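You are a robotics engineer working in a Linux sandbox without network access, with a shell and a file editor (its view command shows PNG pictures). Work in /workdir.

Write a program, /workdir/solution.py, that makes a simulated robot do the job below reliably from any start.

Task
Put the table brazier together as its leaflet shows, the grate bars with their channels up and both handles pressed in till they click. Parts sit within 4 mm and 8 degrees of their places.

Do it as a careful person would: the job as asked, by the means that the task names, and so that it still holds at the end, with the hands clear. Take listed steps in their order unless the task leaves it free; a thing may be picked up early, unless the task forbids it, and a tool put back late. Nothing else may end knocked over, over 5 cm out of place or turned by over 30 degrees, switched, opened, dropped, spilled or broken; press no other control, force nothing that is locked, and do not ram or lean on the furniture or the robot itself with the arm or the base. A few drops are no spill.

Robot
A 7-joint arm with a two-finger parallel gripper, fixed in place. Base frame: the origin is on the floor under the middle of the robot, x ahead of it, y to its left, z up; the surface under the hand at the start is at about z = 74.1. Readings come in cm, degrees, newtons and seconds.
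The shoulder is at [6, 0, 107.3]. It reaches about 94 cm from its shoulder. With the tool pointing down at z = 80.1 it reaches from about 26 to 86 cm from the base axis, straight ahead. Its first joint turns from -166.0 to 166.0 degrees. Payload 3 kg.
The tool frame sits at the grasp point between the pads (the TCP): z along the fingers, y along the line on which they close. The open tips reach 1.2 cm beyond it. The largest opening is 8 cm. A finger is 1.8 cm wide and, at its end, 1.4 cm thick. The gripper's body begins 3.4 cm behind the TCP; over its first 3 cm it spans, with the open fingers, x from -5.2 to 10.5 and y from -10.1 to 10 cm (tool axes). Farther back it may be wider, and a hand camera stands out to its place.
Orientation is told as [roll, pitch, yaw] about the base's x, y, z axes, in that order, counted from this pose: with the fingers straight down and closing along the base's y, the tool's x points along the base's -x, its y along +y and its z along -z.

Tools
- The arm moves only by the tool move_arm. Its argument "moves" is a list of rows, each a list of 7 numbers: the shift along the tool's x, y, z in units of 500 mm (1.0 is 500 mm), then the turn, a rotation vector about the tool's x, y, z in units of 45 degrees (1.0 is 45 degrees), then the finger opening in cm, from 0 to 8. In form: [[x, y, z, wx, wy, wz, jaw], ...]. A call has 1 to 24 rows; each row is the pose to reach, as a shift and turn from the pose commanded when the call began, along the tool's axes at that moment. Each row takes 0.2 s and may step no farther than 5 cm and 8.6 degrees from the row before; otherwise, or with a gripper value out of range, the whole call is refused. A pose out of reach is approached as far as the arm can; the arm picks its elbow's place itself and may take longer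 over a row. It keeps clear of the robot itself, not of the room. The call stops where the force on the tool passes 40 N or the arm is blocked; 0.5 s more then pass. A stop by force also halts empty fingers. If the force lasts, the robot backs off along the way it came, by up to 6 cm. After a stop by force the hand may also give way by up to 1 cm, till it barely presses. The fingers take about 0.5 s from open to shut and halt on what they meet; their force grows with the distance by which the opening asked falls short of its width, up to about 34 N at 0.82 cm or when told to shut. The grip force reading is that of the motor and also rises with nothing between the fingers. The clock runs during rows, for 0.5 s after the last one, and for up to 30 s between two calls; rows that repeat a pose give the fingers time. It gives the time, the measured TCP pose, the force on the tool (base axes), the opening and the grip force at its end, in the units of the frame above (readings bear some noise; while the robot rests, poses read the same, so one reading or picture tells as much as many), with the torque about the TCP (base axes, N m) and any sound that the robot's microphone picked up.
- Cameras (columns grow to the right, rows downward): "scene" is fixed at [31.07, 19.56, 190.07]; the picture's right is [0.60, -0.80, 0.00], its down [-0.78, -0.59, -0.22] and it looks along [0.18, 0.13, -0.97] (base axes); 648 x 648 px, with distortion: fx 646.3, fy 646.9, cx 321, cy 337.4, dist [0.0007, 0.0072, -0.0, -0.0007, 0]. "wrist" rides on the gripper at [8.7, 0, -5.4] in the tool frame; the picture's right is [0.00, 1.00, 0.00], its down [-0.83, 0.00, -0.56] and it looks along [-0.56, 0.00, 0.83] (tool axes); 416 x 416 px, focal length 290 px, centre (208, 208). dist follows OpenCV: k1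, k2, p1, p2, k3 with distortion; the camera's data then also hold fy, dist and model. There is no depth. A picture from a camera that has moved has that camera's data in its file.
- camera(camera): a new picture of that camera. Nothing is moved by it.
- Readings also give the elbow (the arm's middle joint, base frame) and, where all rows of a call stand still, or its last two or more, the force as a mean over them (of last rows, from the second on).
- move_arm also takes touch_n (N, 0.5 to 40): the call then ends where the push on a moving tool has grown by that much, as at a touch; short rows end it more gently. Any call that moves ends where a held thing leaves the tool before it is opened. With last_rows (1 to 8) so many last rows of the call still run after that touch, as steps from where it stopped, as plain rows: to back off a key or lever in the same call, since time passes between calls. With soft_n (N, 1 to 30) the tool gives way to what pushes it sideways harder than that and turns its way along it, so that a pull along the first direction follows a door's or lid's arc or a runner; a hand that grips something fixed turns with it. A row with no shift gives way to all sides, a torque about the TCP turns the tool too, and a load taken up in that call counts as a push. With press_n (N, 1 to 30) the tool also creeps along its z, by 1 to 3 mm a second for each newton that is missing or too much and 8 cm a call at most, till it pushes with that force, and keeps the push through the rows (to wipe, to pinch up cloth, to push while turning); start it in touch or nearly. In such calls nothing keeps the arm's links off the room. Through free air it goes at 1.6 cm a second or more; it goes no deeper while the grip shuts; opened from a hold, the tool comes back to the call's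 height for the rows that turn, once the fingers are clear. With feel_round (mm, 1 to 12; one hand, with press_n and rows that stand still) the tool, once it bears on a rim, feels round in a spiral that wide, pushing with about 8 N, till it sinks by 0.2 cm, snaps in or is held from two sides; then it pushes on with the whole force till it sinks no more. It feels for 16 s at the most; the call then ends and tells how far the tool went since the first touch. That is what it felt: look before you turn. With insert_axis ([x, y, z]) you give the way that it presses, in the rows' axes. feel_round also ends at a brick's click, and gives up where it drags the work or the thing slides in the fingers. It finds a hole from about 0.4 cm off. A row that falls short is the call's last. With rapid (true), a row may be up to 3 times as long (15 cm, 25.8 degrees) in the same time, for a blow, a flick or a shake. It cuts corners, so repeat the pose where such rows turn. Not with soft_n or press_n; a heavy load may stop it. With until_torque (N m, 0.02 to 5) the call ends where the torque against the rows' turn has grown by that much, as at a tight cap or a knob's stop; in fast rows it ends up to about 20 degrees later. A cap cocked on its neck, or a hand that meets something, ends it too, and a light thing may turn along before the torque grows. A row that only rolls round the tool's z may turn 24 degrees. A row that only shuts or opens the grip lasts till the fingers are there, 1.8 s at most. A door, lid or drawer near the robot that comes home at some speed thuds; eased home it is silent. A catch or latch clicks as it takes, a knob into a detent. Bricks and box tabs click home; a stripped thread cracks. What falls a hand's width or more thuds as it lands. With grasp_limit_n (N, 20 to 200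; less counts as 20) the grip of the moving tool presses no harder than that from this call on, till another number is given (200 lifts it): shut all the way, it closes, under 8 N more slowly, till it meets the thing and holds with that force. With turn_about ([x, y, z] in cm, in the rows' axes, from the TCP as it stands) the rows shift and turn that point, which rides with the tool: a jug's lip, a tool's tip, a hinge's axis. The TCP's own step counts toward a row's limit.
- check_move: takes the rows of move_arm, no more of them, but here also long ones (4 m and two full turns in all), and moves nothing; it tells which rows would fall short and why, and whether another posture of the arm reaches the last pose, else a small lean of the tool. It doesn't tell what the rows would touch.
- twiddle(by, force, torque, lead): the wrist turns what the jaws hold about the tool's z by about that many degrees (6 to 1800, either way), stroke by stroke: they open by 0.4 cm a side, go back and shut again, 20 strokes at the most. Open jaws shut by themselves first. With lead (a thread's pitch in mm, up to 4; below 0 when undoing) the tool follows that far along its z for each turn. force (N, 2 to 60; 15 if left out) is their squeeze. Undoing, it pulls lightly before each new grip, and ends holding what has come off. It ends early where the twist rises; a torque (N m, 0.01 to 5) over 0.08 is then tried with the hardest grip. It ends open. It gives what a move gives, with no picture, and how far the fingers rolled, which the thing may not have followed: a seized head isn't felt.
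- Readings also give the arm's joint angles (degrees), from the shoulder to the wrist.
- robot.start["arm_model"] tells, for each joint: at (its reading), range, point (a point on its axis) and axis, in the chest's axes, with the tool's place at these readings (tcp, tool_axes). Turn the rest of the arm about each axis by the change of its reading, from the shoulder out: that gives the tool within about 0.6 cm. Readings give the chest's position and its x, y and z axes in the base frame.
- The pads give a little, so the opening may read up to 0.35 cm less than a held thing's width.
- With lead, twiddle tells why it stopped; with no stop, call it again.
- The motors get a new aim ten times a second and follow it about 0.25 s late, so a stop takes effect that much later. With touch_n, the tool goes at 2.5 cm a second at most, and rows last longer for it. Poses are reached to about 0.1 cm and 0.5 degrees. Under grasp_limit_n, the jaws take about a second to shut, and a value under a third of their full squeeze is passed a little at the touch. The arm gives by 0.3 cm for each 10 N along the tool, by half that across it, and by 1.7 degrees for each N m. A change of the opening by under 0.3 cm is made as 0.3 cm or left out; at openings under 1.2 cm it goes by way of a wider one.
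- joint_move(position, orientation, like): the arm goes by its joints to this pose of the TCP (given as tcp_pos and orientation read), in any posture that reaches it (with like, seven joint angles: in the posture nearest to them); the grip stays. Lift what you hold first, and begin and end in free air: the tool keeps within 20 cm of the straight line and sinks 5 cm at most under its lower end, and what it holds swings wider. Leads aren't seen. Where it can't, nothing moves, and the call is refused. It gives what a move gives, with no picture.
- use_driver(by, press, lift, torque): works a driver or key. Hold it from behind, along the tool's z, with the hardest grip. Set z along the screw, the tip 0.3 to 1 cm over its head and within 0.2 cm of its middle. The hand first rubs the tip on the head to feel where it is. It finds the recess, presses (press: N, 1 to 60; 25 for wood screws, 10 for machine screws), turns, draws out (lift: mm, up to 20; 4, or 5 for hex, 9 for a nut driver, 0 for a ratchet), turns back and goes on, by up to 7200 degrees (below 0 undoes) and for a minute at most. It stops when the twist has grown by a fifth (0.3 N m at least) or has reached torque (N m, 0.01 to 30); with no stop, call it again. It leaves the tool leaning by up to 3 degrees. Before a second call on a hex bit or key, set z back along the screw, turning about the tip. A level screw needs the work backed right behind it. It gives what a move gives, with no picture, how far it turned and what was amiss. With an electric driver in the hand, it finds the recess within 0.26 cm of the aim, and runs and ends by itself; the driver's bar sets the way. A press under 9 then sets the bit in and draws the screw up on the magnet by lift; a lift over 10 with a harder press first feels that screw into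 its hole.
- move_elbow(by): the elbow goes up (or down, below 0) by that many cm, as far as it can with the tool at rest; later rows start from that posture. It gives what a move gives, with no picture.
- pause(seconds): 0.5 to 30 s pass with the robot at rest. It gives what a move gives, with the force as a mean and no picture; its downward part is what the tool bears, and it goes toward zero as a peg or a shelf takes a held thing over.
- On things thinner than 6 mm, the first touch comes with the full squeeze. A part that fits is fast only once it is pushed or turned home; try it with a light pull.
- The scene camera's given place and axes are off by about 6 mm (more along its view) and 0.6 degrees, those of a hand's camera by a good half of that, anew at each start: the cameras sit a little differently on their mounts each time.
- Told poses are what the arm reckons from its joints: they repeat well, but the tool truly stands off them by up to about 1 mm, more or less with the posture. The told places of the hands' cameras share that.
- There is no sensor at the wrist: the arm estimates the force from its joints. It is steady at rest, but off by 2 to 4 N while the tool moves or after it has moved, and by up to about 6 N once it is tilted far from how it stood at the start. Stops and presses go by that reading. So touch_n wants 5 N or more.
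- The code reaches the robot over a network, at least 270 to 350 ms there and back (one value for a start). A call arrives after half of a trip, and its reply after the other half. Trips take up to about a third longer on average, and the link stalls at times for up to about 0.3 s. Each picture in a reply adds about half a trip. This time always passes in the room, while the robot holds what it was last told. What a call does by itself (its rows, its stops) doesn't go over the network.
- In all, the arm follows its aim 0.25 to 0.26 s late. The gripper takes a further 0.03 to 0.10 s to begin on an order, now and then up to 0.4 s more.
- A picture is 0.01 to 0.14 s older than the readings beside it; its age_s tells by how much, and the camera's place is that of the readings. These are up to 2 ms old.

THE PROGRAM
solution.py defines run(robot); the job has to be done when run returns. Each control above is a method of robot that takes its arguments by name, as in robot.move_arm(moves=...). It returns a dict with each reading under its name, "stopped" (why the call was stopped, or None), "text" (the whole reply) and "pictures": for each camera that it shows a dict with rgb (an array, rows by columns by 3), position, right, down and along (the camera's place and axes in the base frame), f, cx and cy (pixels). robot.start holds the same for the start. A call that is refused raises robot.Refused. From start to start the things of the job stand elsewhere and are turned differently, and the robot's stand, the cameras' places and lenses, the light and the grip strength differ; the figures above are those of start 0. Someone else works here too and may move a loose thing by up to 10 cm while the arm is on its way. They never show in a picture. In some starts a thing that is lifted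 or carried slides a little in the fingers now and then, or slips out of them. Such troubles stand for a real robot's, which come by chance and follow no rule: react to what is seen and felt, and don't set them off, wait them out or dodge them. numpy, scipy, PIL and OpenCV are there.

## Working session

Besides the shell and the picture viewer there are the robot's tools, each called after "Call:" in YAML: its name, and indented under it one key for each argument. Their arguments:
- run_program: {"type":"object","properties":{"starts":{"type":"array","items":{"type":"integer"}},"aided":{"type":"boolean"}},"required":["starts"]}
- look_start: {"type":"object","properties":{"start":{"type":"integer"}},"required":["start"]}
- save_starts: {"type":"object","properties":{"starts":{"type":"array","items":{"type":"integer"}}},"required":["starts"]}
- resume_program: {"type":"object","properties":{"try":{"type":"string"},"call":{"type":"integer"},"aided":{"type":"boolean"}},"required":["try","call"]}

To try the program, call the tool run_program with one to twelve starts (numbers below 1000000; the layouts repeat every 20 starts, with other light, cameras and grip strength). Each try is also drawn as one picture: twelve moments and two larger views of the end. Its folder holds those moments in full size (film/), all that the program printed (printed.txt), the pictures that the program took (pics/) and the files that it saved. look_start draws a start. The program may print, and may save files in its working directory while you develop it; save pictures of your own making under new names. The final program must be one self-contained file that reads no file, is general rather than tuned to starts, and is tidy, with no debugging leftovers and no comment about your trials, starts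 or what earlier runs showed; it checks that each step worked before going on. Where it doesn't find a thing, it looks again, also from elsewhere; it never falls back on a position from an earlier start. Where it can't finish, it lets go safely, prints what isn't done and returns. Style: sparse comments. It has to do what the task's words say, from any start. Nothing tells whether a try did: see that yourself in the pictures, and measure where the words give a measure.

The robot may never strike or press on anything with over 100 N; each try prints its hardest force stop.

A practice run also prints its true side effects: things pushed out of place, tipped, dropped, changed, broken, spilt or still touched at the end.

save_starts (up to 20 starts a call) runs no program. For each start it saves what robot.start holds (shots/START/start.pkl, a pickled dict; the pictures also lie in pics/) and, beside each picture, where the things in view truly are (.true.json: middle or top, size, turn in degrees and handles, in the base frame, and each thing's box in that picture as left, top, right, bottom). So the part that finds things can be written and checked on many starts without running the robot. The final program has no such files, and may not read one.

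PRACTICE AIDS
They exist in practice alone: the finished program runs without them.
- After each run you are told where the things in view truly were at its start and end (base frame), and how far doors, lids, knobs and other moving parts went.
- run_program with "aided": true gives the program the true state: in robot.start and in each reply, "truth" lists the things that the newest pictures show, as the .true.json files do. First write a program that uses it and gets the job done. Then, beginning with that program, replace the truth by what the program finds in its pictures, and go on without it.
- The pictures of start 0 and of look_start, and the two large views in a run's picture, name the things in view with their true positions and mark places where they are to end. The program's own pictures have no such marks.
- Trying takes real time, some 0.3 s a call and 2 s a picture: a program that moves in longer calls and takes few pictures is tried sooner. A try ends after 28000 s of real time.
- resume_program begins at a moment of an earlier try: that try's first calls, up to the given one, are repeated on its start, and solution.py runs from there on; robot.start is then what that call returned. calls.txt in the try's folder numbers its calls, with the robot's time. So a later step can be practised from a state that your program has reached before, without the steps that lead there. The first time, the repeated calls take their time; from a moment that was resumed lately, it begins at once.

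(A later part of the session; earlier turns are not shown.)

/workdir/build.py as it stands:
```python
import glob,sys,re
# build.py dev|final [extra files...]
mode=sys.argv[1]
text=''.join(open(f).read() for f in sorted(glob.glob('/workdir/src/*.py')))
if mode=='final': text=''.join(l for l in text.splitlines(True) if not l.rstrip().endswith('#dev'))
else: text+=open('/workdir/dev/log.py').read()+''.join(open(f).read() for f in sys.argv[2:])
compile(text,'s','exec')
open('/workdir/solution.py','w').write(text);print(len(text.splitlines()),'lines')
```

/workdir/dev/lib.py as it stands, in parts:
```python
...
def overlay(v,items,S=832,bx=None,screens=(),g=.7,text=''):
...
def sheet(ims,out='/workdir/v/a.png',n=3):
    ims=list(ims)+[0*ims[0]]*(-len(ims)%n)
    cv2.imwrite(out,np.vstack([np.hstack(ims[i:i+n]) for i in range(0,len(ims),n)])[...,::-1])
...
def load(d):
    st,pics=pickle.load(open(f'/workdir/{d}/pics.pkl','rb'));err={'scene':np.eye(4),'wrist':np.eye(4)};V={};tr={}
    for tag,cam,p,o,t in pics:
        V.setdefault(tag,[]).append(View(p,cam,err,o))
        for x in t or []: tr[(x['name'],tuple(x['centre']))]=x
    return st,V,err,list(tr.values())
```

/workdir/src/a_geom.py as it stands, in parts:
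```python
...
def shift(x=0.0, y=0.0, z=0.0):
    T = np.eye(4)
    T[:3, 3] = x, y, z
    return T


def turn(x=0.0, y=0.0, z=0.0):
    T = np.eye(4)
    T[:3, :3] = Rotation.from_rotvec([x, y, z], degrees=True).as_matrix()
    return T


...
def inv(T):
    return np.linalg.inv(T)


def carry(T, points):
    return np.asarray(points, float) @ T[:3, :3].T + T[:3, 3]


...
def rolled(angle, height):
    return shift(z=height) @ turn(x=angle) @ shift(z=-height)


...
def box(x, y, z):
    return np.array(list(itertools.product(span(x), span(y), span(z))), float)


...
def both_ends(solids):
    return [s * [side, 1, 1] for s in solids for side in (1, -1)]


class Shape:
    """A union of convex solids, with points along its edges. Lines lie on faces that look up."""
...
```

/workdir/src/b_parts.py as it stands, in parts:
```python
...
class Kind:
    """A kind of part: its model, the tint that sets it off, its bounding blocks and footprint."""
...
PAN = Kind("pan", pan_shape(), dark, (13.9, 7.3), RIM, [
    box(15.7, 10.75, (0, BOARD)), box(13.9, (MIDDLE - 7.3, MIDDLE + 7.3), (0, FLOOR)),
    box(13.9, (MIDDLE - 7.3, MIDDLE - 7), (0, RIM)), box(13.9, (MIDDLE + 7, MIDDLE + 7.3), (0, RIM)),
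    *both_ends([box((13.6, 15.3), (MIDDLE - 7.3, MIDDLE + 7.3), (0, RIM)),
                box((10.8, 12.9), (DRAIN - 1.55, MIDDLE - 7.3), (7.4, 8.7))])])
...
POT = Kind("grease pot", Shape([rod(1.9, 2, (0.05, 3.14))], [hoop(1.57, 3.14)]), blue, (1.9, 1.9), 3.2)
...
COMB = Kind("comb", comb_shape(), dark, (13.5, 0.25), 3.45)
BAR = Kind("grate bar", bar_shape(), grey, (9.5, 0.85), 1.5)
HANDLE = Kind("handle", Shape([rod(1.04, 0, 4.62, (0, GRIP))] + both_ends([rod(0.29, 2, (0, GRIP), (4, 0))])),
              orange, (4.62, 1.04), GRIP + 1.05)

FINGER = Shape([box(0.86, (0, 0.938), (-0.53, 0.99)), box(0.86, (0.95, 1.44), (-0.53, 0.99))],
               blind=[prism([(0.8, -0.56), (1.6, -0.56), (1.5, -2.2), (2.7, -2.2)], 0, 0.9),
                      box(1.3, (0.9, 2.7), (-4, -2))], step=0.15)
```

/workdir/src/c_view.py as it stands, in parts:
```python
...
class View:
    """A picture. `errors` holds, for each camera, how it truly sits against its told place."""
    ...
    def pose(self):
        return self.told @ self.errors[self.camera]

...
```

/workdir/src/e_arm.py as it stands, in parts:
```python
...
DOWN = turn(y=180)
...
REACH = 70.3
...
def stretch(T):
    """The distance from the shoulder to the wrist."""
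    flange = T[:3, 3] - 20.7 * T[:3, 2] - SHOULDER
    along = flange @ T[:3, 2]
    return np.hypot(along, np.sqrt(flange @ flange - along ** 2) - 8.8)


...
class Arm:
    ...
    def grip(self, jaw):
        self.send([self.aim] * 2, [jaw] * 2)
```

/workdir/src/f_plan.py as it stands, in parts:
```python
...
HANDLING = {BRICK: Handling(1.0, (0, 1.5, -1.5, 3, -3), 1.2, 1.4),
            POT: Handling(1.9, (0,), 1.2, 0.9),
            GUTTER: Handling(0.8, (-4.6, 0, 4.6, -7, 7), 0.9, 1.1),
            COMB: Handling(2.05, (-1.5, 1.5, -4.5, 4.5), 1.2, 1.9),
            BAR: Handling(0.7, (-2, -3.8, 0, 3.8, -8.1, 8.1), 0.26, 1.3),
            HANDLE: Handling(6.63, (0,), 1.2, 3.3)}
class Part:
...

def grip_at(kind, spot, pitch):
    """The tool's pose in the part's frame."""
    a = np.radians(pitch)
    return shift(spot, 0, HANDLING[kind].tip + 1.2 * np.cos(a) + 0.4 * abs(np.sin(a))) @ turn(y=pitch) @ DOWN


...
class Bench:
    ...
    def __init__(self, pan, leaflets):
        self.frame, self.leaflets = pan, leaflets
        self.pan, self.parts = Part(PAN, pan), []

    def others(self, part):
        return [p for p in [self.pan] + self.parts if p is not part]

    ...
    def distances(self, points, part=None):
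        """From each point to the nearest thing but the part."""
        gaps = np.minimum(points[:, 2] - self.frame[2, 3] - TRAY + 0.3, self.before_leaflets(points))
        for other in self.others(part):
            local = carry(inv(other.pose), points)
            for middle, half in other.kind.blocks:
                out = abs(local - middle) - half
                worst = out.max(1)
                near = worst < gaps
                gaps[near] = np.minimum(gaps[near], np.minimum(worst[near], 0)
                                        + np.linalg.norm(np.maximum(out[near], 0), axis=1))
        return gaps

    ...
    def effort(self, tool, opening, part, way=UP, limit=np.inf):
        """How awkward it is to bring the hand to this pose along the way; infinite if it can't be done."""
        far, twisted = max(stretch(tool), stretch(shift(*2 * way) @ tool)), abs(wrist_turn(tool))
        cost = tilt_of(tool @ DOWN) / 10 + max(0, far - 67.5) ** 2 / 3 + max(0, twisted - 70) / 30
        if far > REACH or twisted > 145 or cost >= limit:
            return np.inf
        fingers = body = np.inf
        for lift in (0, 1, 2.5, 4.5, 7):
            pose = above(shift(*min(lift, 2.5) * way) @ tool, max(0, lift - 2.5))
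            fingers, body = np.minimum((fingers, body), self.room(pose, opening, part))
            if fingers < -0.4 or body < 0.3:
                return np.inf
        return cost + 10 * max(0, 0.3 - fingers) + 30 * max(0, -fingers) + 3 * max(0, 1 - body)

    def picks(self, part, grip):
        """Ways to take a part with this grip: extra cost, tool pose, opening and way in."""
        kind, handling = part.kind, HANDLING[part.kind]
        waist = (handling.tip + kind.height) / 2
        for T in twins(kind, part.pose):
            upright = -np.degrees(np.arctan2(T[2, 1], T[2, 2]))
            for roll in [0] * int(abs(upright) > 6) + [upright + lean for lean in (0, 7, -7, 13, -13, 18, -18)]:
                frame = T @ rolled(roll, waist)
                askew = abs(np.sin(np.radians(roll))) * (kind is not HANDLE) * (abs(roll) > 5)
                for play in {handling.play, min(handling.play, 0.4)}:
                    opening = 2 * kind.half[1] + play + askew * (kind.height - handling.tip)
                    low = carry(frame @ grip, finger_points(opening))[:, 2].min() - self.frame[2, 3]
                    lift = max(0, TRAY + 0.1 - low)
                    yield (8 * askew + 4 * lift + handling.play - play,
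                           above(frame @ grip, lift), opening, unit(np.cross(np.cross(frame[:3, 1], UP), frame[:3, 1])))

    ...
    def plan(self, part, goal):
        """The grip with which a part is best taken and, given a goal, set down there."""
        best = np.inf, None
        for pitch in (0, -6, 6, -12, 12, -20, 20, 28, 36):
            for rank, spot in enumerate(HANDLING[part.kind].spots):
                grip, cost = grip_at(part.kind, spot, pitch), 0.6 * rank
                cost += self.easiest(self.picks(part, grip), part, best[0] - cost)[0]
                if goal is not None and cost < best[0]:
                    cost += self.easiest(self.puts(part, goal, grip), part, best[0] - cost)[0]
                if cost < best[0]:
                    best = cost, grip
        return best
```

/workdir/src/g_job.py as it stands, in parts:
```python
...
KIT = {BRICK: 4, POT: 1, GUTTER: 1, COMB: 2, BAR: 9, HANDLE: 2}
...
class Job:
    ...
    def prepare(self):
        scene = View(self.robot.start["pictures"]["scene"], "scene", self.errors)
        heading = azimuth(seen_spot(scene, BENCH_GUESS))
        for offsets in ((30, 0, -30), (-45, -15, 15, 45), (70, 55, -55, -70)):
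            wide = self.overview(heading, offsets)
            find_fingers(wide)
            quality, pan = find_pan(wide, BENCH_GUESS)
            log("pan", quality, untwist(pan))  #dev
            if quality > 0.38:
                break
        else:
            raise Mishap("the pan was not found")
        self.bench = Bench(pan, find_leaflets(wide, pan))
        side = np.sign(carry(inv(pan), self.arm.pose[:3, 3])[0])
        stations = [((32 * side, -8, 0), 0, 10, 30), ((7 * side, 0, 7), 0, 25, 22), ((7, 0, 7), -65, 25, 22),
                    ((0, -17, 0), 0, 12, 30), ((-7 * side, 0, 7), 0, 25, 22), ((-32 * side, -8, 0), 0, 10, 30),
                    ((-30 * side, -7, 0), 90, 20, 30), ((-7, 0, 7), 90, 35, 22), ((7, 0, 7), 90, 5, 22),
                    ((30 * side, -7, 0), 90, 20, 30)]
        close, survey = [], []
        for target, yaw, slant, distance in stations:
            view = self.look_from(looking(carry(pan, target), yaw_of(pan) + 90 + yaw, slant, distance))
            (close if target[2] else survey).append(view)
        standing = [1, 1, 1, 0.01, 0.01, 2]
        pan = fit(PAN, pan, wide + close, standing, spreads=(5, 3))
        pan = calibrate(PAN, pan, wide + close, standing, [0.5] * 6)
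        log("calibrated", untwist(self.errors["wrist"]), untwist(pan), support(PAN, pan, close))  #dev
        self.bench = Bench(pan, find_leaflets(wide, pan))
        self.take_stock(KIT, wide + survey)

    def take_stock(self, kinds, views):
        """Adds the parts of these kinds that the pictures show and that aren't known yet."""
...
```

View /workdir/v/a.png

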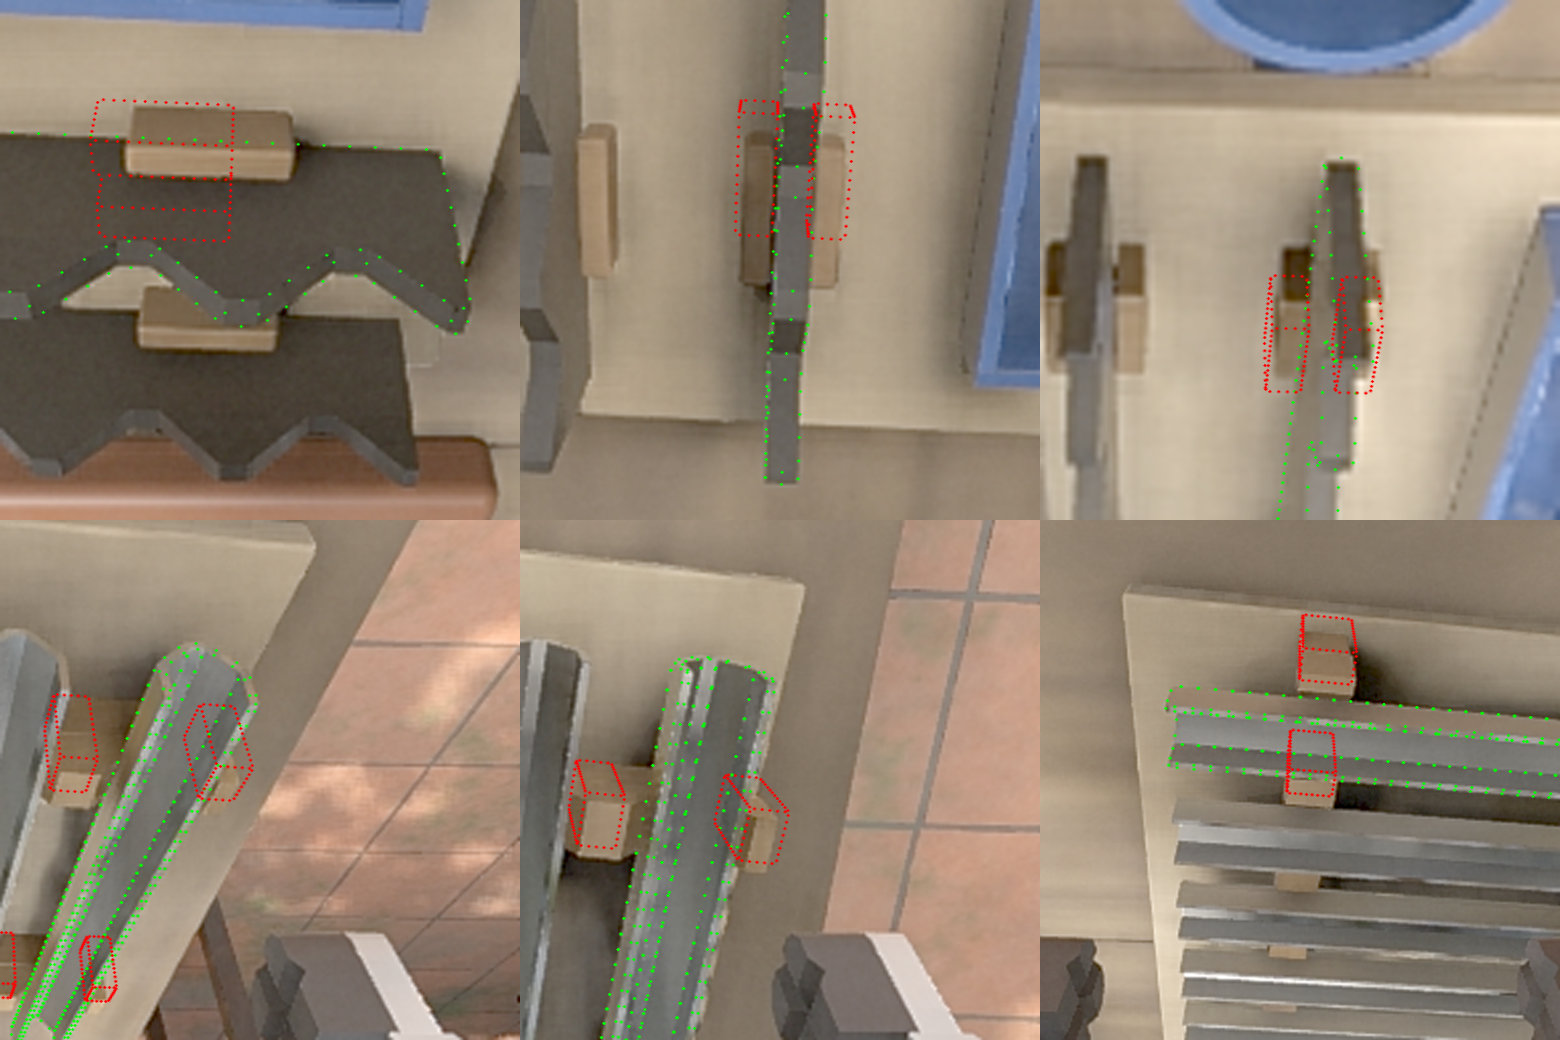

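```bash
cd /workdir && cat > ed.py <<'E'
def edit(path,*pairs):
    path='/workdir/src/'+path if '/' not in path else path
    s=open(path).read()
    for a,b in zip(pairs[::2],pairs[1::2]):
        assert s.count(a)==1,(s.count(a),a)
        s=s.replace(a,b)
    open(path,'w').write(s)
def block(path,start,end,new):
    path='/workdir/src/'+path if '/' not in path else path
    s=open(path).read();i=s.index(start);j=s.index(end,i+1) if end else len(s)
    open(path,'w').write(s[:i]+new+s[j:])
E
python3 - <<'E'
from ed import *
edit('b_parts.py','''
FINGER = Shape(''','''RAILS = Kind("rack", None, None, (6.6, 2.1), 1.1, both_ends([box((5.4, 6.6), 2.1, (-1.2, 1.1))]))

FINGER = Shape(''')
edit('f_plan.py','def grip_at(kind, spot, pitch):','def grip_at(kind, spot, pitch, higher):',
'''    return shift(spot, 0, HANDLING[kind].tip + 1.2 * np.cos(a) + 0.4 * abs(np.sin(a))) @ turn(y=pitch) @ DOWN''',
'''    height = HANDLING[kind].tip + higher + 1.2 * np.cos(a) + 0.4 * abs(np.sin(a))
    return shift(spot, 0, height) @ turn(y=pitch) @ DOWN''',
'''        self.pan, self.parts = Part(PAN, pan), []''','''        self.pan, self.parts, self.rails = Part(PAN, pan), [], []''',
'''        for other in self.others(part):
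            local = carry(inv(other.pose), points)
''','''        centre, low = points.mean(0), points[:, 2].min()
        for other in self.others(part) + self.rails:
            if (np.linalg.norm(other.pose[:2, 3] - centre[:2]) > other.kind.half[0] + (40 if other is self.pan else 18)
                    or other.pose[2, 3] + other.kind.height + 4 < low):
                continue
            local = carry(inv(other.pose), points)
''',
'cost + 10 * max(0, 0.3 - fingers) + 30 * max(0, -fingers) + 3 * max(0, 1 - body)','cost + 10 * max(0, wish - fingers) + 20 * max(0, wish - 0.3 - fingers) + 4 * max(0, 0.9 - body)',
'''        fingers = body = np.inf
''','''        fingers = body = np.inf
        wish = -0.22 if part.kind is BAR else 0.3
''',
'''[upright + lean for lean in (0, 7, -7, 13, -13, 18, -18)]:
                frame = T @ rolled(roll, waist)
''','''[upright + lean for lean in range(-28, 29, 4)]:
                frame = T @ rolled(roll, waist)
                if stretch(frame @ grip) > REACH or (kind is POT and abs(roll) > 6):
                    continue
''',
'''        waist = (handling.tip + kind.height) / 2
        for T in twins''','''        waist = (grip[2, 3] - 1.2 + kind.height) / 2
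        for T in twins''',
'(kind is not HANDLE) * (abs(roll) > 5)','(kind is not HANDLE) * (abs(roll) > 3)',
'''        for pitch in (0, -6, 6, -12, 12, -20, 20, 28, 36):
''','''        for pitch, higher in itertools.product((0, -6, 6, -12, 12, -20, 20, 28), {0, 0.6 * (part.kind is COMB)}):
''','grip_at(part.kind, spot, pitch), 0.6 * rank','grip_at(part.kind, spot, pitch, higher), 0.6 * rank + higher')
edit('g_job.py','''        self.take_stock(KIT, wide + survey)
''','''        self.take_stock(KIT, wide + survey)
        self.bench.rails = [Part(RAILS, p.pose) for p in self.bench.parts if p.kind is BAR]
''')
E
python3 t11.py | cut -c1-150; python3 build.py dev
```

```text
runs/007_start25 19
    comb 2 4.4+0.0 spot -1.5 pitch -0 roll -20 wr 43 st 31.8 [2.18 1.11] | roll -0 wr 42 st 47.9 [0.85 3.7 ] 2.7s
    grate bar 9 4.9+0.2 spot -2.0 pitch -0 roll -20 wr 31 st 68.5 [0.94 2.61] | roll -0 wr -60 st 52.0 [-0.21  3.8 ] 0.1s
runs/007_start7 19
    comb 2 5.2+0.0 spot -1.5 pitch -0 roll -20 wr 32 st 27.5 [1.73 0.74] | roll 0 wr 37 st 41.8 [0.85 3.7 ] 2.8s
runs/008_start0 19
    comb 2 4.6+0.0 spot -1.5 pitch -0 roll -20 wr 49 st 34.9 [2.19 1.09] | roll 0 wr 50 st 51.1 [0.85 3.7 ] 2.9s
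runs/008_start10 19
    comb 2 5.3+0.0 spot -1.5 pitch -0 roll -20 wr 37 st 30.6 [1.69 0.68] | roll 0 wr 40 st 45.4 [0.85 3.7 ] 3.1s
runs/008_start21 19
    comb 1 4.3+0.1 spot -1.5 pitch -0 roll -16 wr 24 st 39.6 [0.98 0.75] | roll 0 wr 31 st 68.1 [0.7 5.3] 1.6s
    comb 2 5.0+0.0 spot -1.5 pitch -0 roll -20 wr 25 st 41.9 [1.99 0.8 ] | roll 0 wr 29 st 56.5 [0.85 3.7 ] 2.6s
    grate bar 8 5.6+2.2 spot -2.0 pitch -20 roll -16 wr 3 st 69.1 [-0.01  1.26] | roll -0 wr -69 st 56.4 [-0.21  2.98] 0.3s
    grate bar 9 NONE inf
runs/008_start34 19
    grate bar 8 5.9+0.8 spot -3.8 pitch -6 roll -20 wr 4 st 69.3 [0.12 1.23] | roll -0 wr -70 st 60.5 [-0.21  3.61] 0.3s
    grate bar 9 10.4+1.5 spot -3.8 pitch -12 roll -28 wr 8 st 69.7 [0.85 0.43] | roll -0 wr -72 st 60.2 [-0.21  3.37] 0.2s
runs/008_start36 19
    comb 2 NONE inf
    handle 2 NONE inf
runs/008_start37 19
    comb 2 4.5+0.0 spot -1.5 pitch -0 roll -20 wr 45 st 32.5 [2.25 0.92] | roll -0 wr 44 st 48.3 [0.85 3.7 ] 2.7s
runs/008_start6 19
    grate bar 7 6.2+0.8 spot -2.0 pitch -6 roll -16 wr 13 st 69.3 [0.06 1.15] | roll 0 wr -70 st 58.9 [-0.21  3.61] 0.3s
    grate bar 8 8.0+0.9 spot -2.0 pitch -6 roll -28 wr 14 st 69.7 [0.94 1.36] | roll 0 wr -72 st 60.3 [-0.21  3.61] 0.2s
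    grate bar 9 NONE inf
runs/008_start9 19
    comb 2 5.4+0.0 spot -1.5 pitch -0 roll -24 wr 45 st 33.2 [1.1  0.89] | roll -0 wr 45 st 48.0 [0.85 3.7 ] 3.9s
1244 lines
```

Call:
run_program:
  starts: [7]
  aided: true

```text
start 7: the program crashed; ended at 201 s after 105 calls; force stops 0; side effects: none; picture: runs/009_start7/film.png
truly, at the start (base frame, cm): brazier pan middle [58.5, 14.6, 79.9], turned -84.0 degrees; grate bar middle [39.9, 47.5, 77.8], turned 6.0 degrees; grate bar middle [43.3, 47.9, 77.8], turned 6.0 degrees; grate bar middle [46.6, 48.2, 77.8], turned 6.0 degrees; grate bar middle [50.0, 48.6, 77.8], turned 6.0 degrees; grate bar middle [53.4, 49.0, 77.8], turned 6.0 degrees; grate bar middle [56.8, 49.3, 77.8], turned 6.0 degrees; grate bar middle [60.2, 49.7, 77.8], turned 6.0 degrees; grate bar middle [63.5, 50.0, 77.8], turned 6.0 degrees; grate bar middle [66.9, 50.4, 77.8], turned 6.0 degrees; grate comb middle [40.6, 14.1, 77.6], turned -84.0 degrees; grate comb middle [44.4, 14.5, 77.6], turned -84.0 degrees; grease gutter middle [36.2, 13.7, 76.8], turned -84.0 degrees; small firebrick middle [41.1, -23.2, 76.8], turned 144.0 degrees; small firebrick middle [50.7, -18.0, 76.9], turned -176.0 degrees; small firebrick middle [58.2, -24.5, 76.9], turned 6.0 degrees
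truly, at the end (base frame, cm): brazier pan middle [58.5, 14.6, 79.9], turned -84.0 degrees; grate bar middle [39.9, 47.5, 77.8], turned 6.0 degrees; grate bar middle [43.3, 47.9, 77.8], turned 6.0 degrees; grate bar middle [46.6, 48.2, 77.8], turned 6.0 degrees; grate bar middle [50.0, 48.6, 77.8], turned 6.0 degrees; grate bar middle [53.4, 49.0, 77.8], turned 6.0 degrees; grate bar middle [56.8, 49.3, 77.8], turned 6.0 degrees; grate bar middle [60.2, 49.7, 77.8], turned 6.0 degrees; grate bar middle [63.5, 50.0, 77.8], turned 6.0 degrees; grate bar middle [66.9, 50.4, 77.8], turned 6.0 degrees; grate comb middle [40.6, 14.1, 77.6], turned -84.0 degrees; grate comb middle [44.4, 14.5, 77.6], turned -84.0 degrees; grease gutter middle [36.2, 13.7, 76.8], turned -84.0 degrees; small firebrick middle [59.7, 24.2, 81.9], turned 96.0 degrees; small firebrick middle [61.8, 5.5, 81.9], turned 96.0 degrees; small firebrick middle [60.4, 18.0, 81.9], turned -84.0 degrees
Traceback (most recent call last):
  File "solution.py", line 1205, in run
    job.fill(place)
    ~~~~~~~~^^^^^^^
  File "solution.py", line 1193, in fill
    self.pick(part, bench.pan.pose @ place.pose)
    ~~~~~~~~~^^^^^^^^^^^^^^^^^^^^^^^^^^^^^^^^^^^
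  File "solution.py", line 1096, in pick
    raise Mishap(f"the {kind.name} is not where it was")
<run_path>.Mishap: the grease pot is not where it was
```

```bash
cd /workdir && grep -v "mv#\|cand\|stock" runs/009_start7/log.txt | cut -c1-170; sed -n '/===== firebrick 1/,/===== firebrick 2/p' runs/009_start7/log.txt | grep "mv#" | sed 's/ q \[.*el [0-9]*//' | cut -c1-200
cat > show.py <<'E'
exec(open('/workdir/dev/lib.py').read())
from PIL import Image
K={k.name:k for k in (PAN,*KIT)}
def pic(d,n,err,opening=8):
    f=glob.glob(f'{d}/pics/{n:03d}_*.png')[0];j=json.load(open(f[:-3]+'json'));j['rgb']=np.array(Image.open(f).convert('RGB'));return View(j,f[:-4].split('_')[-1],err,opening)
def records(d):
    out=[]
    with open(d+'/fits.pkl','rb') as f:
        while True:
            try: out.append(pickle.load(f))
            except EOFError: return out
def unpack(d,r): return K[r['kind']],[pic(d,n,r['errors'],o) for n,o in r['views']],[(K[n].shape,T) for n,T in r['screens']]
if __name__=='__main__':
    ims=[]
    for a in sys.argv[1:]:
        if '_' in a: d=glob.glob('/workdir/runs/'+a)[0];R=records(d);continue
        rs=[r for r in R if r['n']==int(a)]
        if not rs: ims.append(overlay(pic(d,int(a),R[0]['errors']),[],416,text=a));continue
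        k,vs,sc=unpack(d,rs[-1])
        ims.append(overlay(vs[-1],[(K[r['kind']].shape,r['pose'],(0,255,0) if r['tag']!='pan' else (255,0,255)) for r in rs],416,text=a))
    sheet(ims,n=min(3,len(ims)))
E
python3 show.py 009_start7 29 31 38 45 105
```

```text
pan 0.53 [ 58.27  14.76  74.73  -0.    -0.   -83.21]
calibrated [ 0.16  0.2   0.1  -0.22 -0.36 -0.34] [ 58.38  14.65  74.9   -0.01   0.   -83.55] 0.52
===== firebrick 1
plan 2.76 [ 0.   0.   2.2  0.  -0.   0. ] lean 10.06 wrist 43.66 31.92 5.6 [0.69 4.29]
 #28 refit firebrick moved [-0.02 -0.04 -0.   -0.73 -0.55 -0.59] support [0.75] err [-0.01  0.06  0.07] tilt 10.98 11
 #30 refit firebrick moved [ 0.02 -0.03 -0.02 -0.39 -0.46  0.04] support [0.73 0.73] err [0.   0.04 0.04] tilt 11.57 11
put [ 0.    0.    0.19  5.   -0.    0.  ] [0.33 2.15] 49.63 -62.61
 #36 hold firebrick moved [ 0.02 -0.01  0.04 -0.16 -0.39  0.13] support [0.88] err [-0.09  0.02  0.01] tilt 4.72 5
 #36 pan pan moved [ 0.03 -0.01 -0.   -0.   -0.   -0.01] support [0.52] err [-0.04 -0.12 -0.05] tilt 0.01 0
seated 0.06 [ 1.6 -1.   0.3]
 #47 refit firebrick moved [ 0.01 -0.12  0.04 -0.23 -0.29 -0.41] support [0.81] err [-0.09  0.02 -0.07] tilt 0.37 0
placed firebrick 1 0.81 [ 0.01 -0.12  0.04 -0.23 -0.29 -0.41]
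TRUTH pan[0.04 0.12 5.  ] t0 firebrick[-9.16  2.37  7.  ] t0
===== firebrick 2
plan 2.18 [ 0.   0.   2.2  0.  -0.   0. ] lean 4.03 wrist 70.69 41.5 5.6 [1.02 3.09]
 #49 refit firebrick moved [-0.09  0.48 -0.4  11.72  0.82 -0.14] support [0.68] err [-0.2   0.06 -0.53] tilt 8.41 0
 #51 refit firebrick moved [ 0.12 -0.28  0.51 -8.17 -0.78 -0.01] support [0.63 0.73] err [-0.09 -0.08 -0.04] tilt 0.56 0
put [ 0.    0.    0.19 -5.    0.    0.  ] [0.37 2.2 ] 47.4 -44.55
 #57 hold firebrick moved [-0.05  0.    0.05  0.12 -0.06 -0.04] support [0.88] err [-0.08  0.03  0.04] tilt 4.77 5
 #57 pan pan moved [-0.01  0.05 -0.   -0.    0.    0.  ] support [0.52] err [-0.05 -0.07 -0.05] tilt 0.01 0
seated 0.07 [ 0.2 -0.4  0.4]
 #65 refit firebrick moved [-0.05  0.01  0.12 -0.42  0.11 -0.46] support [0.81] err [-0.11  0.07  0.02] tilt 0.44 0
placed firebrick 2 0.81 [-0.05  0.01  0.12 -0.42  0.11 -0.46]
TRUTH pan[0.05 0.07 5.  ] t0 firebrick[-9.16  2.32  7.  ] t0 firebrick[9.36 2.34 7.  ] t0
===== firebrick 3
plan 1.71 [ 0.   0.   2.2  0.  -0.   0. ] lean 0.39 wrist 75.61 49.54 5.6 [1.21 5.8 ]
 #67 refit firebrick moved [-0.07 -0.05  0.12 -0.18  0.69  0.26] support [0.69] err [-0.08 -0.05 -0.07] tilt 0.3 0
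 #69 refit firebrick moved [ 0.02  0.01 -0.    0.12  0.24 -0.04] support [0.67 0.72] err [-0.06 -0.04 -0.07] tilt 0.56 0
put [-0. -0.  0.  0. -0.  0.] [0.15 1.62] 48.53 -56.86
 #77 hold firebrick moved [-0.02 -0.    0.05  0.03 -0.17  0.02] support [0.89] err [-0.05  0.07  0.05] tilt 0.14 0
 #77 pan pan moved [ 0.   -0.03 -0.   -0.    0.    0.01] support [0.51] err [-0.04 -0.1  -0.05] tilt 0.01 0
seated 0.07 [-1.5 -1.6  3.2]
 #84 refit firebrick moved [-0.02  0.02  0.11  0.02  0.05 -0.16] support [0.88] err [-0.1   0.1   0.01] tilt 0.06 0
placed firebrick 3 0.88 [-0.02  0.02  0.11  0.02  0.05 -0.16]
TRUTH pan[0.04 0.1  5.  ] t0 firebrick[-9.36  2.37  7.  ] t0 firebrick[9.36 2.37 7.  ] t0 firebrick[-3.02  2.36  7.  ] t0
===== firebrick 4
plan 3.24 [3.   0.   2.24 0.   6.   0.  ] lean 5.78 wrist -20.11 61.82 5.6 [1.31 1.33]
 #86 refit firebrick moved [ 0.53 -0.33 -0.65 -1.15 -0.57  0.12] support [0.69] err [  3.82 -20.45  -6.16] tilt 1.39 0
 #88 refit firebrick moved [-0.34  0.25  0.43  0.43  1.   -0.09] support [0.57 0.68] err [  3.62 -20.24  -5.52] tilt 0.74 0
put [ 0. -0.  0. -0.  0. -0.] [0.27 1.46] 52.69 -50.38
 #94 hold firebrick moved [-0.03 -0.02  0.08  0.11 -0.71 -0.38] support [0.73] err [-0.02 -6.09  2.57] tilt 0.61 0
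 #94 pan pan moved [-0.01 -0.01 -0.   -0.    0.   -0.01] support [0.46] err [-0.05 -0.11 -0.05] tilt 0.01 0
seated 0.04 [3.8 1.1 3.3]
 #101 refit firebrick moved [-0.01 -0.    0.13  0.22  0.06 -0.06] support [0.87] err [-0.11 -6.22  0.05] tilt 0.23 0
placed firebrick 4 0.87 [-0.01 -0.    0.13  0.22  0.06 -0.06]
TRUTH pan[0.05 0.11 5.  ] t0 firebrick[-9.35  2.38  7.  ] t0 firebrick[9.46 2.37 7.  ] t0 firebrick[-3.11  2.38  7.  ] t0
===== grease pot
plan 3.57 [  0.     0.     3.16   0.   -12.     0.  ] lean 11.72 wrist -25.34 26.86 5.0 [2.16 0.95]
 #103 refit grease pot moved [ 0.13  0.06 -0.04  0.8   0.08 -0.93] support [0.72]
 #105 refit grease pot moved [ 0.    0.   -0.01 -0.01 -0.03 -0.89] support [0.72 0.05]
   mv#27 t65.9 n8 [ 37.88 -20.83  85.87] [ 0.  -0.2 55.4] miss [-0.    0.04  0.01  0.   -0.2   0.08] F [ 2.5 -1.1  0.5] M [ 0.15  0.18 -0.02] jaw 8.0 8.01 0.1   
   mv#29 t68.2 n4 [ 40.51 -22.99  81.01] [-7.8 -6.9 55. ] miss [ 0.01 -0.05  0.   -0.2   0.1  -0.04] F [ 0.1 -2.1  0.2] M [0.18 0.06 0.05] jaw 5.6 5.6 0.2   
   mv#31 t70.4 n4 [ 40.65 -23.09  79.54] [-7.9 -7.4 55. ] miss [ 0.01  0.   -0.04 -0.09  0.06  0.07] F [ 1.9 -1.9  0.3] M [0.1  0.19 0.14] jaw 5.6 5.6 0.0   
   mv#32 t72.1 n4 [ 40.91 -23.18  77.99] [-7.9 -7.4 55. ] miss [-0.06 -0.04  0.04 -0.09  0.06  0.07] F [ 1.9 -1.9  0.7] M [0.16 0.18 0.04] jaw 5.6 5.6 0.0 {'touch_n': 7}  
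   mv#33 t73.5 n2 [ 40.9  -23.18  78.  ] [-7.9 -7.4 55. ] miss [-0.03 -0.02  0.01 -0.04  0.03  0.04] F [ 1.7 -1.9  0.8] M [0.12 0.16 0.05] jaw 0.0 4.38 29.5   
   mv#34 t75.3 n5 [ 40.83 -23.21  81.01] [-7.9 -7.3 55. ] miss [ 0.05  0.03 -0.02 -0.02  0.11  0.  ] F [ 2.1 -1.  -2.3] M [0.01 0.22 0.07] jaw 0.0 4.38 29.2   
   mv#35 t80.8 n22 [59.56 24.02 85.73] [ 4.7 -0.4  6.7] miss [ 0.11  0.06  0.03  0.3  -0.45 -0.29] F [ 1.4  0.3 -1.6] M [-0.07  0.07  0.05] jaw 0.0 4.38 28.6   
   mv#37 t83.0 n4 [59.59 23.97 84.78] [5.2 0.5 6.3] miss [ 0.07  0.03  0.04 -0.04  0.03  0.05] F [ 1.2 -0.5 -1. ] M [ 0.01  0.05 -0.06] jaw 0.0 4.38 29.1   
   mv#38 t84.0 n1 [59.58 23.97 84.78] [5.2 0.5 6.3] miss [ 0.08  0.03  0.04 -0.04  0.03  0.05] F [ 1.3 -0.5 -0.8] M [ 0.    0.06 -0.05] jaw 0.0 4.38 28.6   
   mv#39 t85.1 n1 [59.76 23.95 84.85] [5.2 0.5 6.3] miss [-0.1  -0.   -0.04 -0.04  0.03  0.05] F [ 1.  -0.7 -2. ] M [ 0.02  0.02 -0.04] jaw 0.0 4.38 28.8   
   mv#40 t86.1 n1 [59.56 23.99 84.86] [5.2 0.5 6.3] miss [ 0.1   0.06 -0.04 -0.04  0.03  0.05] F [ 2.  -0.6 -2.7] M [ 0.04  0.17 -0.05] jaw 0.0 4.38 29.1   
   mv#41 t89.0 n9 [59.65 23.96 83.18] [5.2 0.4 6.3] miss [ 0.01  0.04 -0.26 -0.04 -0.07  0.04] F [ 1.6 -1.   0.3] M [ 0.14  0.06 -0.06] jaw 0.0 4.38 28.8 {'touch_n': 6} stopped in row 9: the force on 
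   mv#42 t90.0 n1 [59.63 23.96 83.18] [5.2 0.4 6.3] miss [ 0.02 -0.    0.03 -0.   -0.    0.  ] F [ 1.6 -1.2  0.1] M [ 0.13  0.09 -0.07] jaw 0.0 4.38 28.6   
   mv#43 t91.2 n2 [59.64 23.96 83.19] [5.2 0.4 6.3] miss [-0. -0.  0. -0. -0.  0.] F [ 1.4 -1.1  1.1] M [ 0.15  0.06 -0.05] jaw 4.65 4.65 0.0   
   mv#44 t93.5 n7 [59.61 23.96 85.7 ] [5.2 0.4 6.3] miss [ 0.03  0.   -0.01  0.    0.   -0.  ] F [ 1.3 -0.1 -2.6] M [ 0.04  0.05 -0.06] jaw 4.65 4.65 0.0   
   mv#45 t95.2 n4 [59.67 23.95 87.25] [5.2 0.4 6.3] miss [-0.04 -0.01 -0.06  0.    0.   -0.  ] F [ 1.  -0.5 -1.9] M [-0.01  0.08 -0.01] jaw 4.65 4.65 0.2   
   mv#46 t97.0 n4 [59.65 24.13 88.81] [ 0.  -0.1  6.6] miss [-0.05 -0.   -0.01 -0.   -0.1  -0.3 ] F [ 1.8 -0.9 -0.6] M [0.11 0.14 0.02] jaw 8.0 7.98 0.0   Traceback (most recent call last):
  File "/workdir/show.py", line 18, in <module>
    if not rs: ims.append(overlay(pic(d,int(a),R[0]['errors']),[],416,text=a));continue
                                  ~~~^^^^^^^^^^^^^^^^^^^^^^^^^
  File "/workdir/show.py", line 5, in pic
    f=glob.glob(f'{d}/pics/{n:03d}_*.png')[0];j=json.load(open(f[:-3]+'json'));j['rgb']=np.array(Image.open(f).convert('RGB'));return View(j,f[:-4].split('_')[-1],err,opening)
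      ~~~~~~~~~~~~~~~~~~~~~~~~~~~~~~~~~~~~^^^
IndexError: list index out of range
```

```bash
cd /workdir && python3 show.py 009_start7 30 36 47 49 103 105; tail -4 runs/009_start7/log.txt | cut -c1-200
```

```text
   mv#102 t197.6 n8 [42.07 -5.21 87.04] [-0.1 -0.1  5.3] miss [ 0.02  0.04  0.02  0.1  -0.1   0.15] F [-0.1 -1.2  0.3] M [ 0.05 -0.07 -0.02] jaw 8.0 7.98 0.0 q [ 16  -7 -27 163  -8  24  -8] el 140   
 #103 refit grease pot moved [ 0.13  0.06 -0.04  0.8   0.08 -0.93] support [0.72]
   mv#104 t200.2 n4 [42.53 -9.37 82.35] [ -0.1 -12.7   4.6] miss [-0.03 -0.   -0.07  0.08 -0.18 -0.08] F [ 1.2 -1.6  0.1] M [0.26 0.17 0.09] jaw 5.0 4.97 0.1 q [ 10   8 -13 158  72   3 -78] el 138   
 #105 refit grease pot moved [ 0.    0.   -0.01 -0.01 -0.03 -0.89] support [0.72 0.05]Traceback (most recent call last):
  File "/workdir/show.py", line 19, in <module>
    k,vs,sc=unpack(d,rs[-1])
            ~~~~~~^^^^^^^^^^
  File "/workdir/show.py", line 12, in unpack
    def unpack(d,r): return K[r['kind']],[pic(d,n,r['errors'],o) for n,o in r['views']],[(K[n].shape,T) for n,T in r['screens']]
                                          ~~~^^^^^^^^^^^^^^^^^^^
  File "/workdir/show.py", line 5, in pic
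    f=glob.glob(f'{d}/pics/{n:03d}_*.png')[0];j=json.load(open(f[:-3]+'json'));j['rgb']=np.array(Image.open(f).convert('RGB'));return View(j,f[:-4].split('_')[-1],err,opening)
      ~~~~~~~~~~~~~~~~~~~~~~~~~~~~~~~~~~~~^^^
IndexError: list index out of range
```

View /workdir/v/a.png

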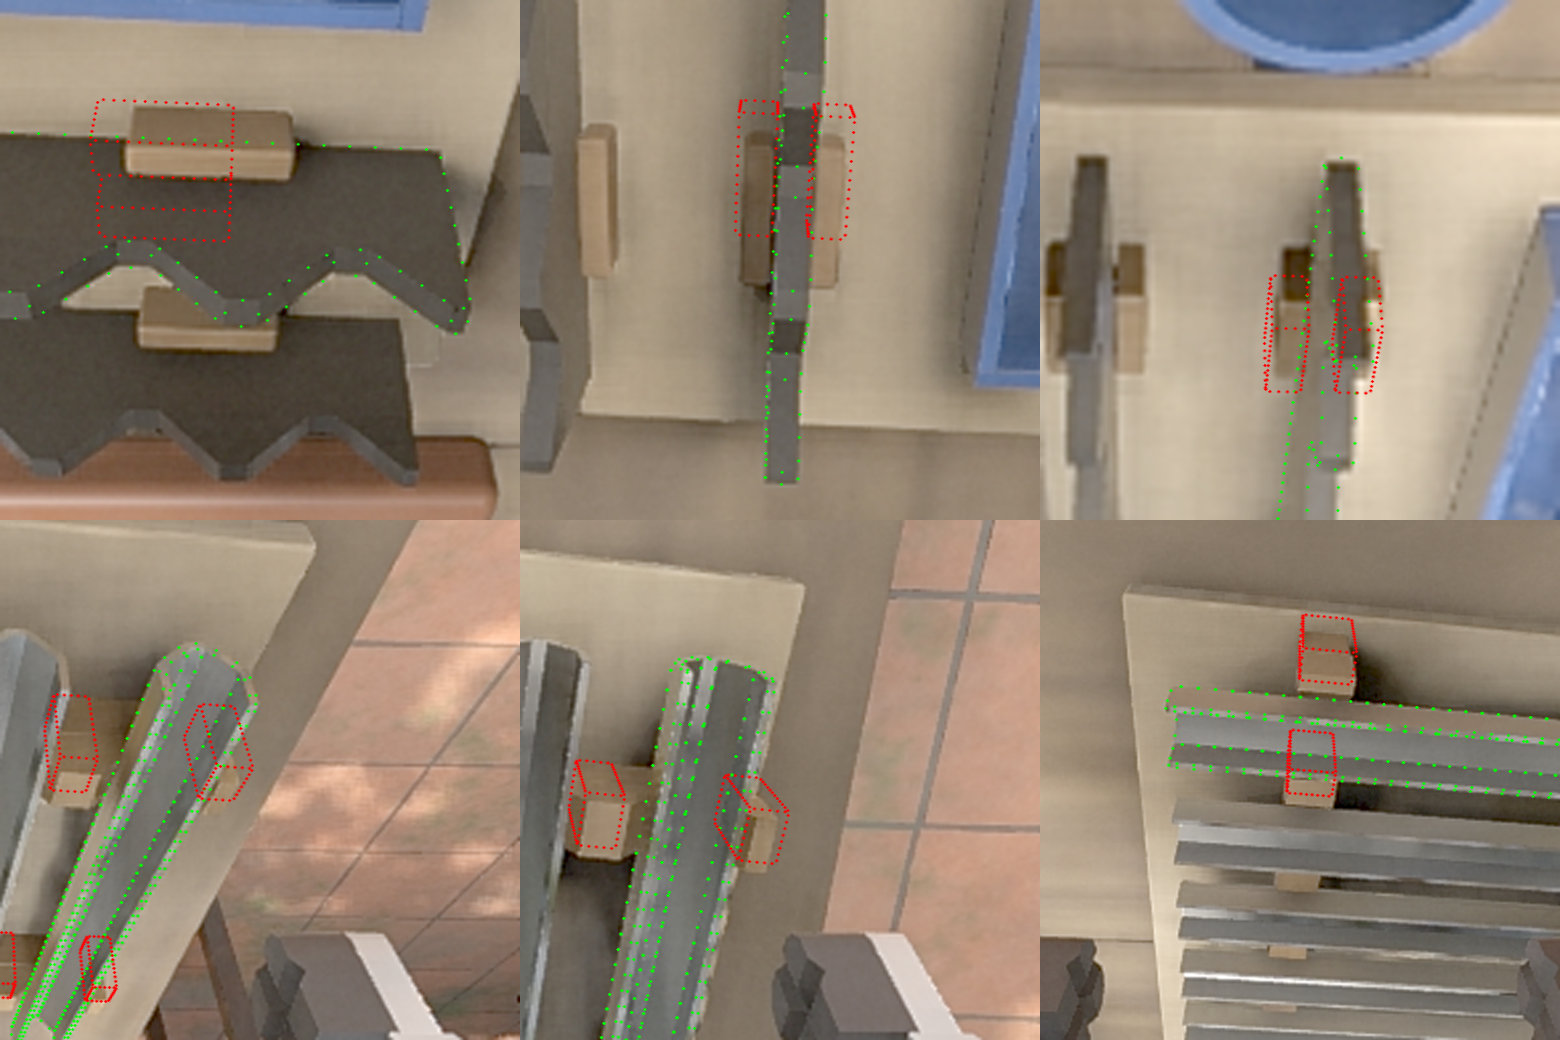

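```bash
cd /workdir && ls runs/009_start7/pics/*.png | xargs -n1 basename | tr '\n' ' '; ls -la runs/009_start7; df -h . | tail -1; head -c 600 runs/009_start7/calls.txt; grep -m1 "stopped in" runs/009_start7/log.txt | sed 's/.*stopped in/stopped in/'
```

```text
000_scene.png 000_wrist.png 002_wrist.png 005_wrist.png 007_wrist.png 010_wrist.png 012_wrist.png 015_wrist.png 017_wrist.png 020_wrist.png 022_wrist.png 025_wrist.png 027_wrist.png 030_wrist.png 032_wrist.png 035_wrist.png 037_wrist.png 045_wrist.png 059_wrist.png 062_wrist.png 064_wrist.png 072_wrist.png 081_wrist.png 084_wrist.png 086_wrist.png 096_wrist.png 104_wrist.png 106_wrist.png 109_wrist.png 116_wrist.png 124_wrist.png 126_wrist.png 128_wrist.png total 1408
drwxr-xr-x  4 agent agent    4096 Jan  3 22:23 .
drwxr-xr-x 17 agent agent    4096 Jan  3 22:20 ..
-rw-r--r--  1 agent agent    1982 Jan  1  1970 calls.txt
drwxr-xr-x  2 agent agent    4096 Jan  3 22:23 film
-rw-r--r--  1 agent agent 1290831 Jan  1  1970 film.png
-rw-r--r--  1 agent agent   34839 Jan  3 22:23 fits.pkl
-rw-r--r--  1 agent agent   23568 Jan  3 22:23 log.txt
drwxr-xr-x  2 agent agent    4096 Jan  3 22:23 pics
-rw-r--r--  1 agent agent     623 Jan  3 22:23 printed.txt
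-rw-r--r--  1 agent agent   58032 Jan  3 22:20 solution.py
/dev/vda        252G  1.7G   80G   3% /
1 2.3 s move_arm
2 2.7 s camera
3 5.1 s move_arm
4 5.4 s camera
5 7.8 s move_arm
6 8.2 s camera
7 15.3 s move_arm
8 15.7 s camera
9 18.3 s move_arm
10 18.6 s camera
11 21.9 s move_arm
12 22.2 s camera
13 25.4 s move_arm
14 25.7 s camera
15 27.9 s move_arm
16 28.3 s camera
17 30.9 s move_arm
18 31.2 s camera
19 35.0 s move_arm
20 35.4 s camera
21 38.0 s move_arm
22 38.3 s camera
23 40.5 s move_arm
24 40.9 s camera
25 43.7 s move_arm
26 44.0 s camera
27 65.9 s move_arm
28 66.2 s camera
29 68.2 s move_arm
30 68.5 s camera
31 70.4 s move_arm
32 72.1 s move_arm
33 73.5 s move_arm
34 75.3 s move_armstopped in row 9': "the force on the tool changed by as much as was asked; the commanded pose now lies on the row's line, as far along as the tool got"}
```

```bash
cd /workdir && python3 - <<'E'
from ed import *
edit('./show.py',"f=glob.glob(f'{d}/pics/{n:03d}_*.png')[0];","""calls=[int(l.split()[0]) for l in open(d+'/calls.txt') if l.rstrip().endswith('camera')]
    fs=sorted(glob.glob(f'{d}/pics/*.png'),key=lambda f:int(f.split('/')[-1].split('_')[0]))
    f=fs[calls.index(n)-len(calls)];""")
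E
python3 show.py 009_start7 30 36 47 49 103 105
```

```text
(no output)
```

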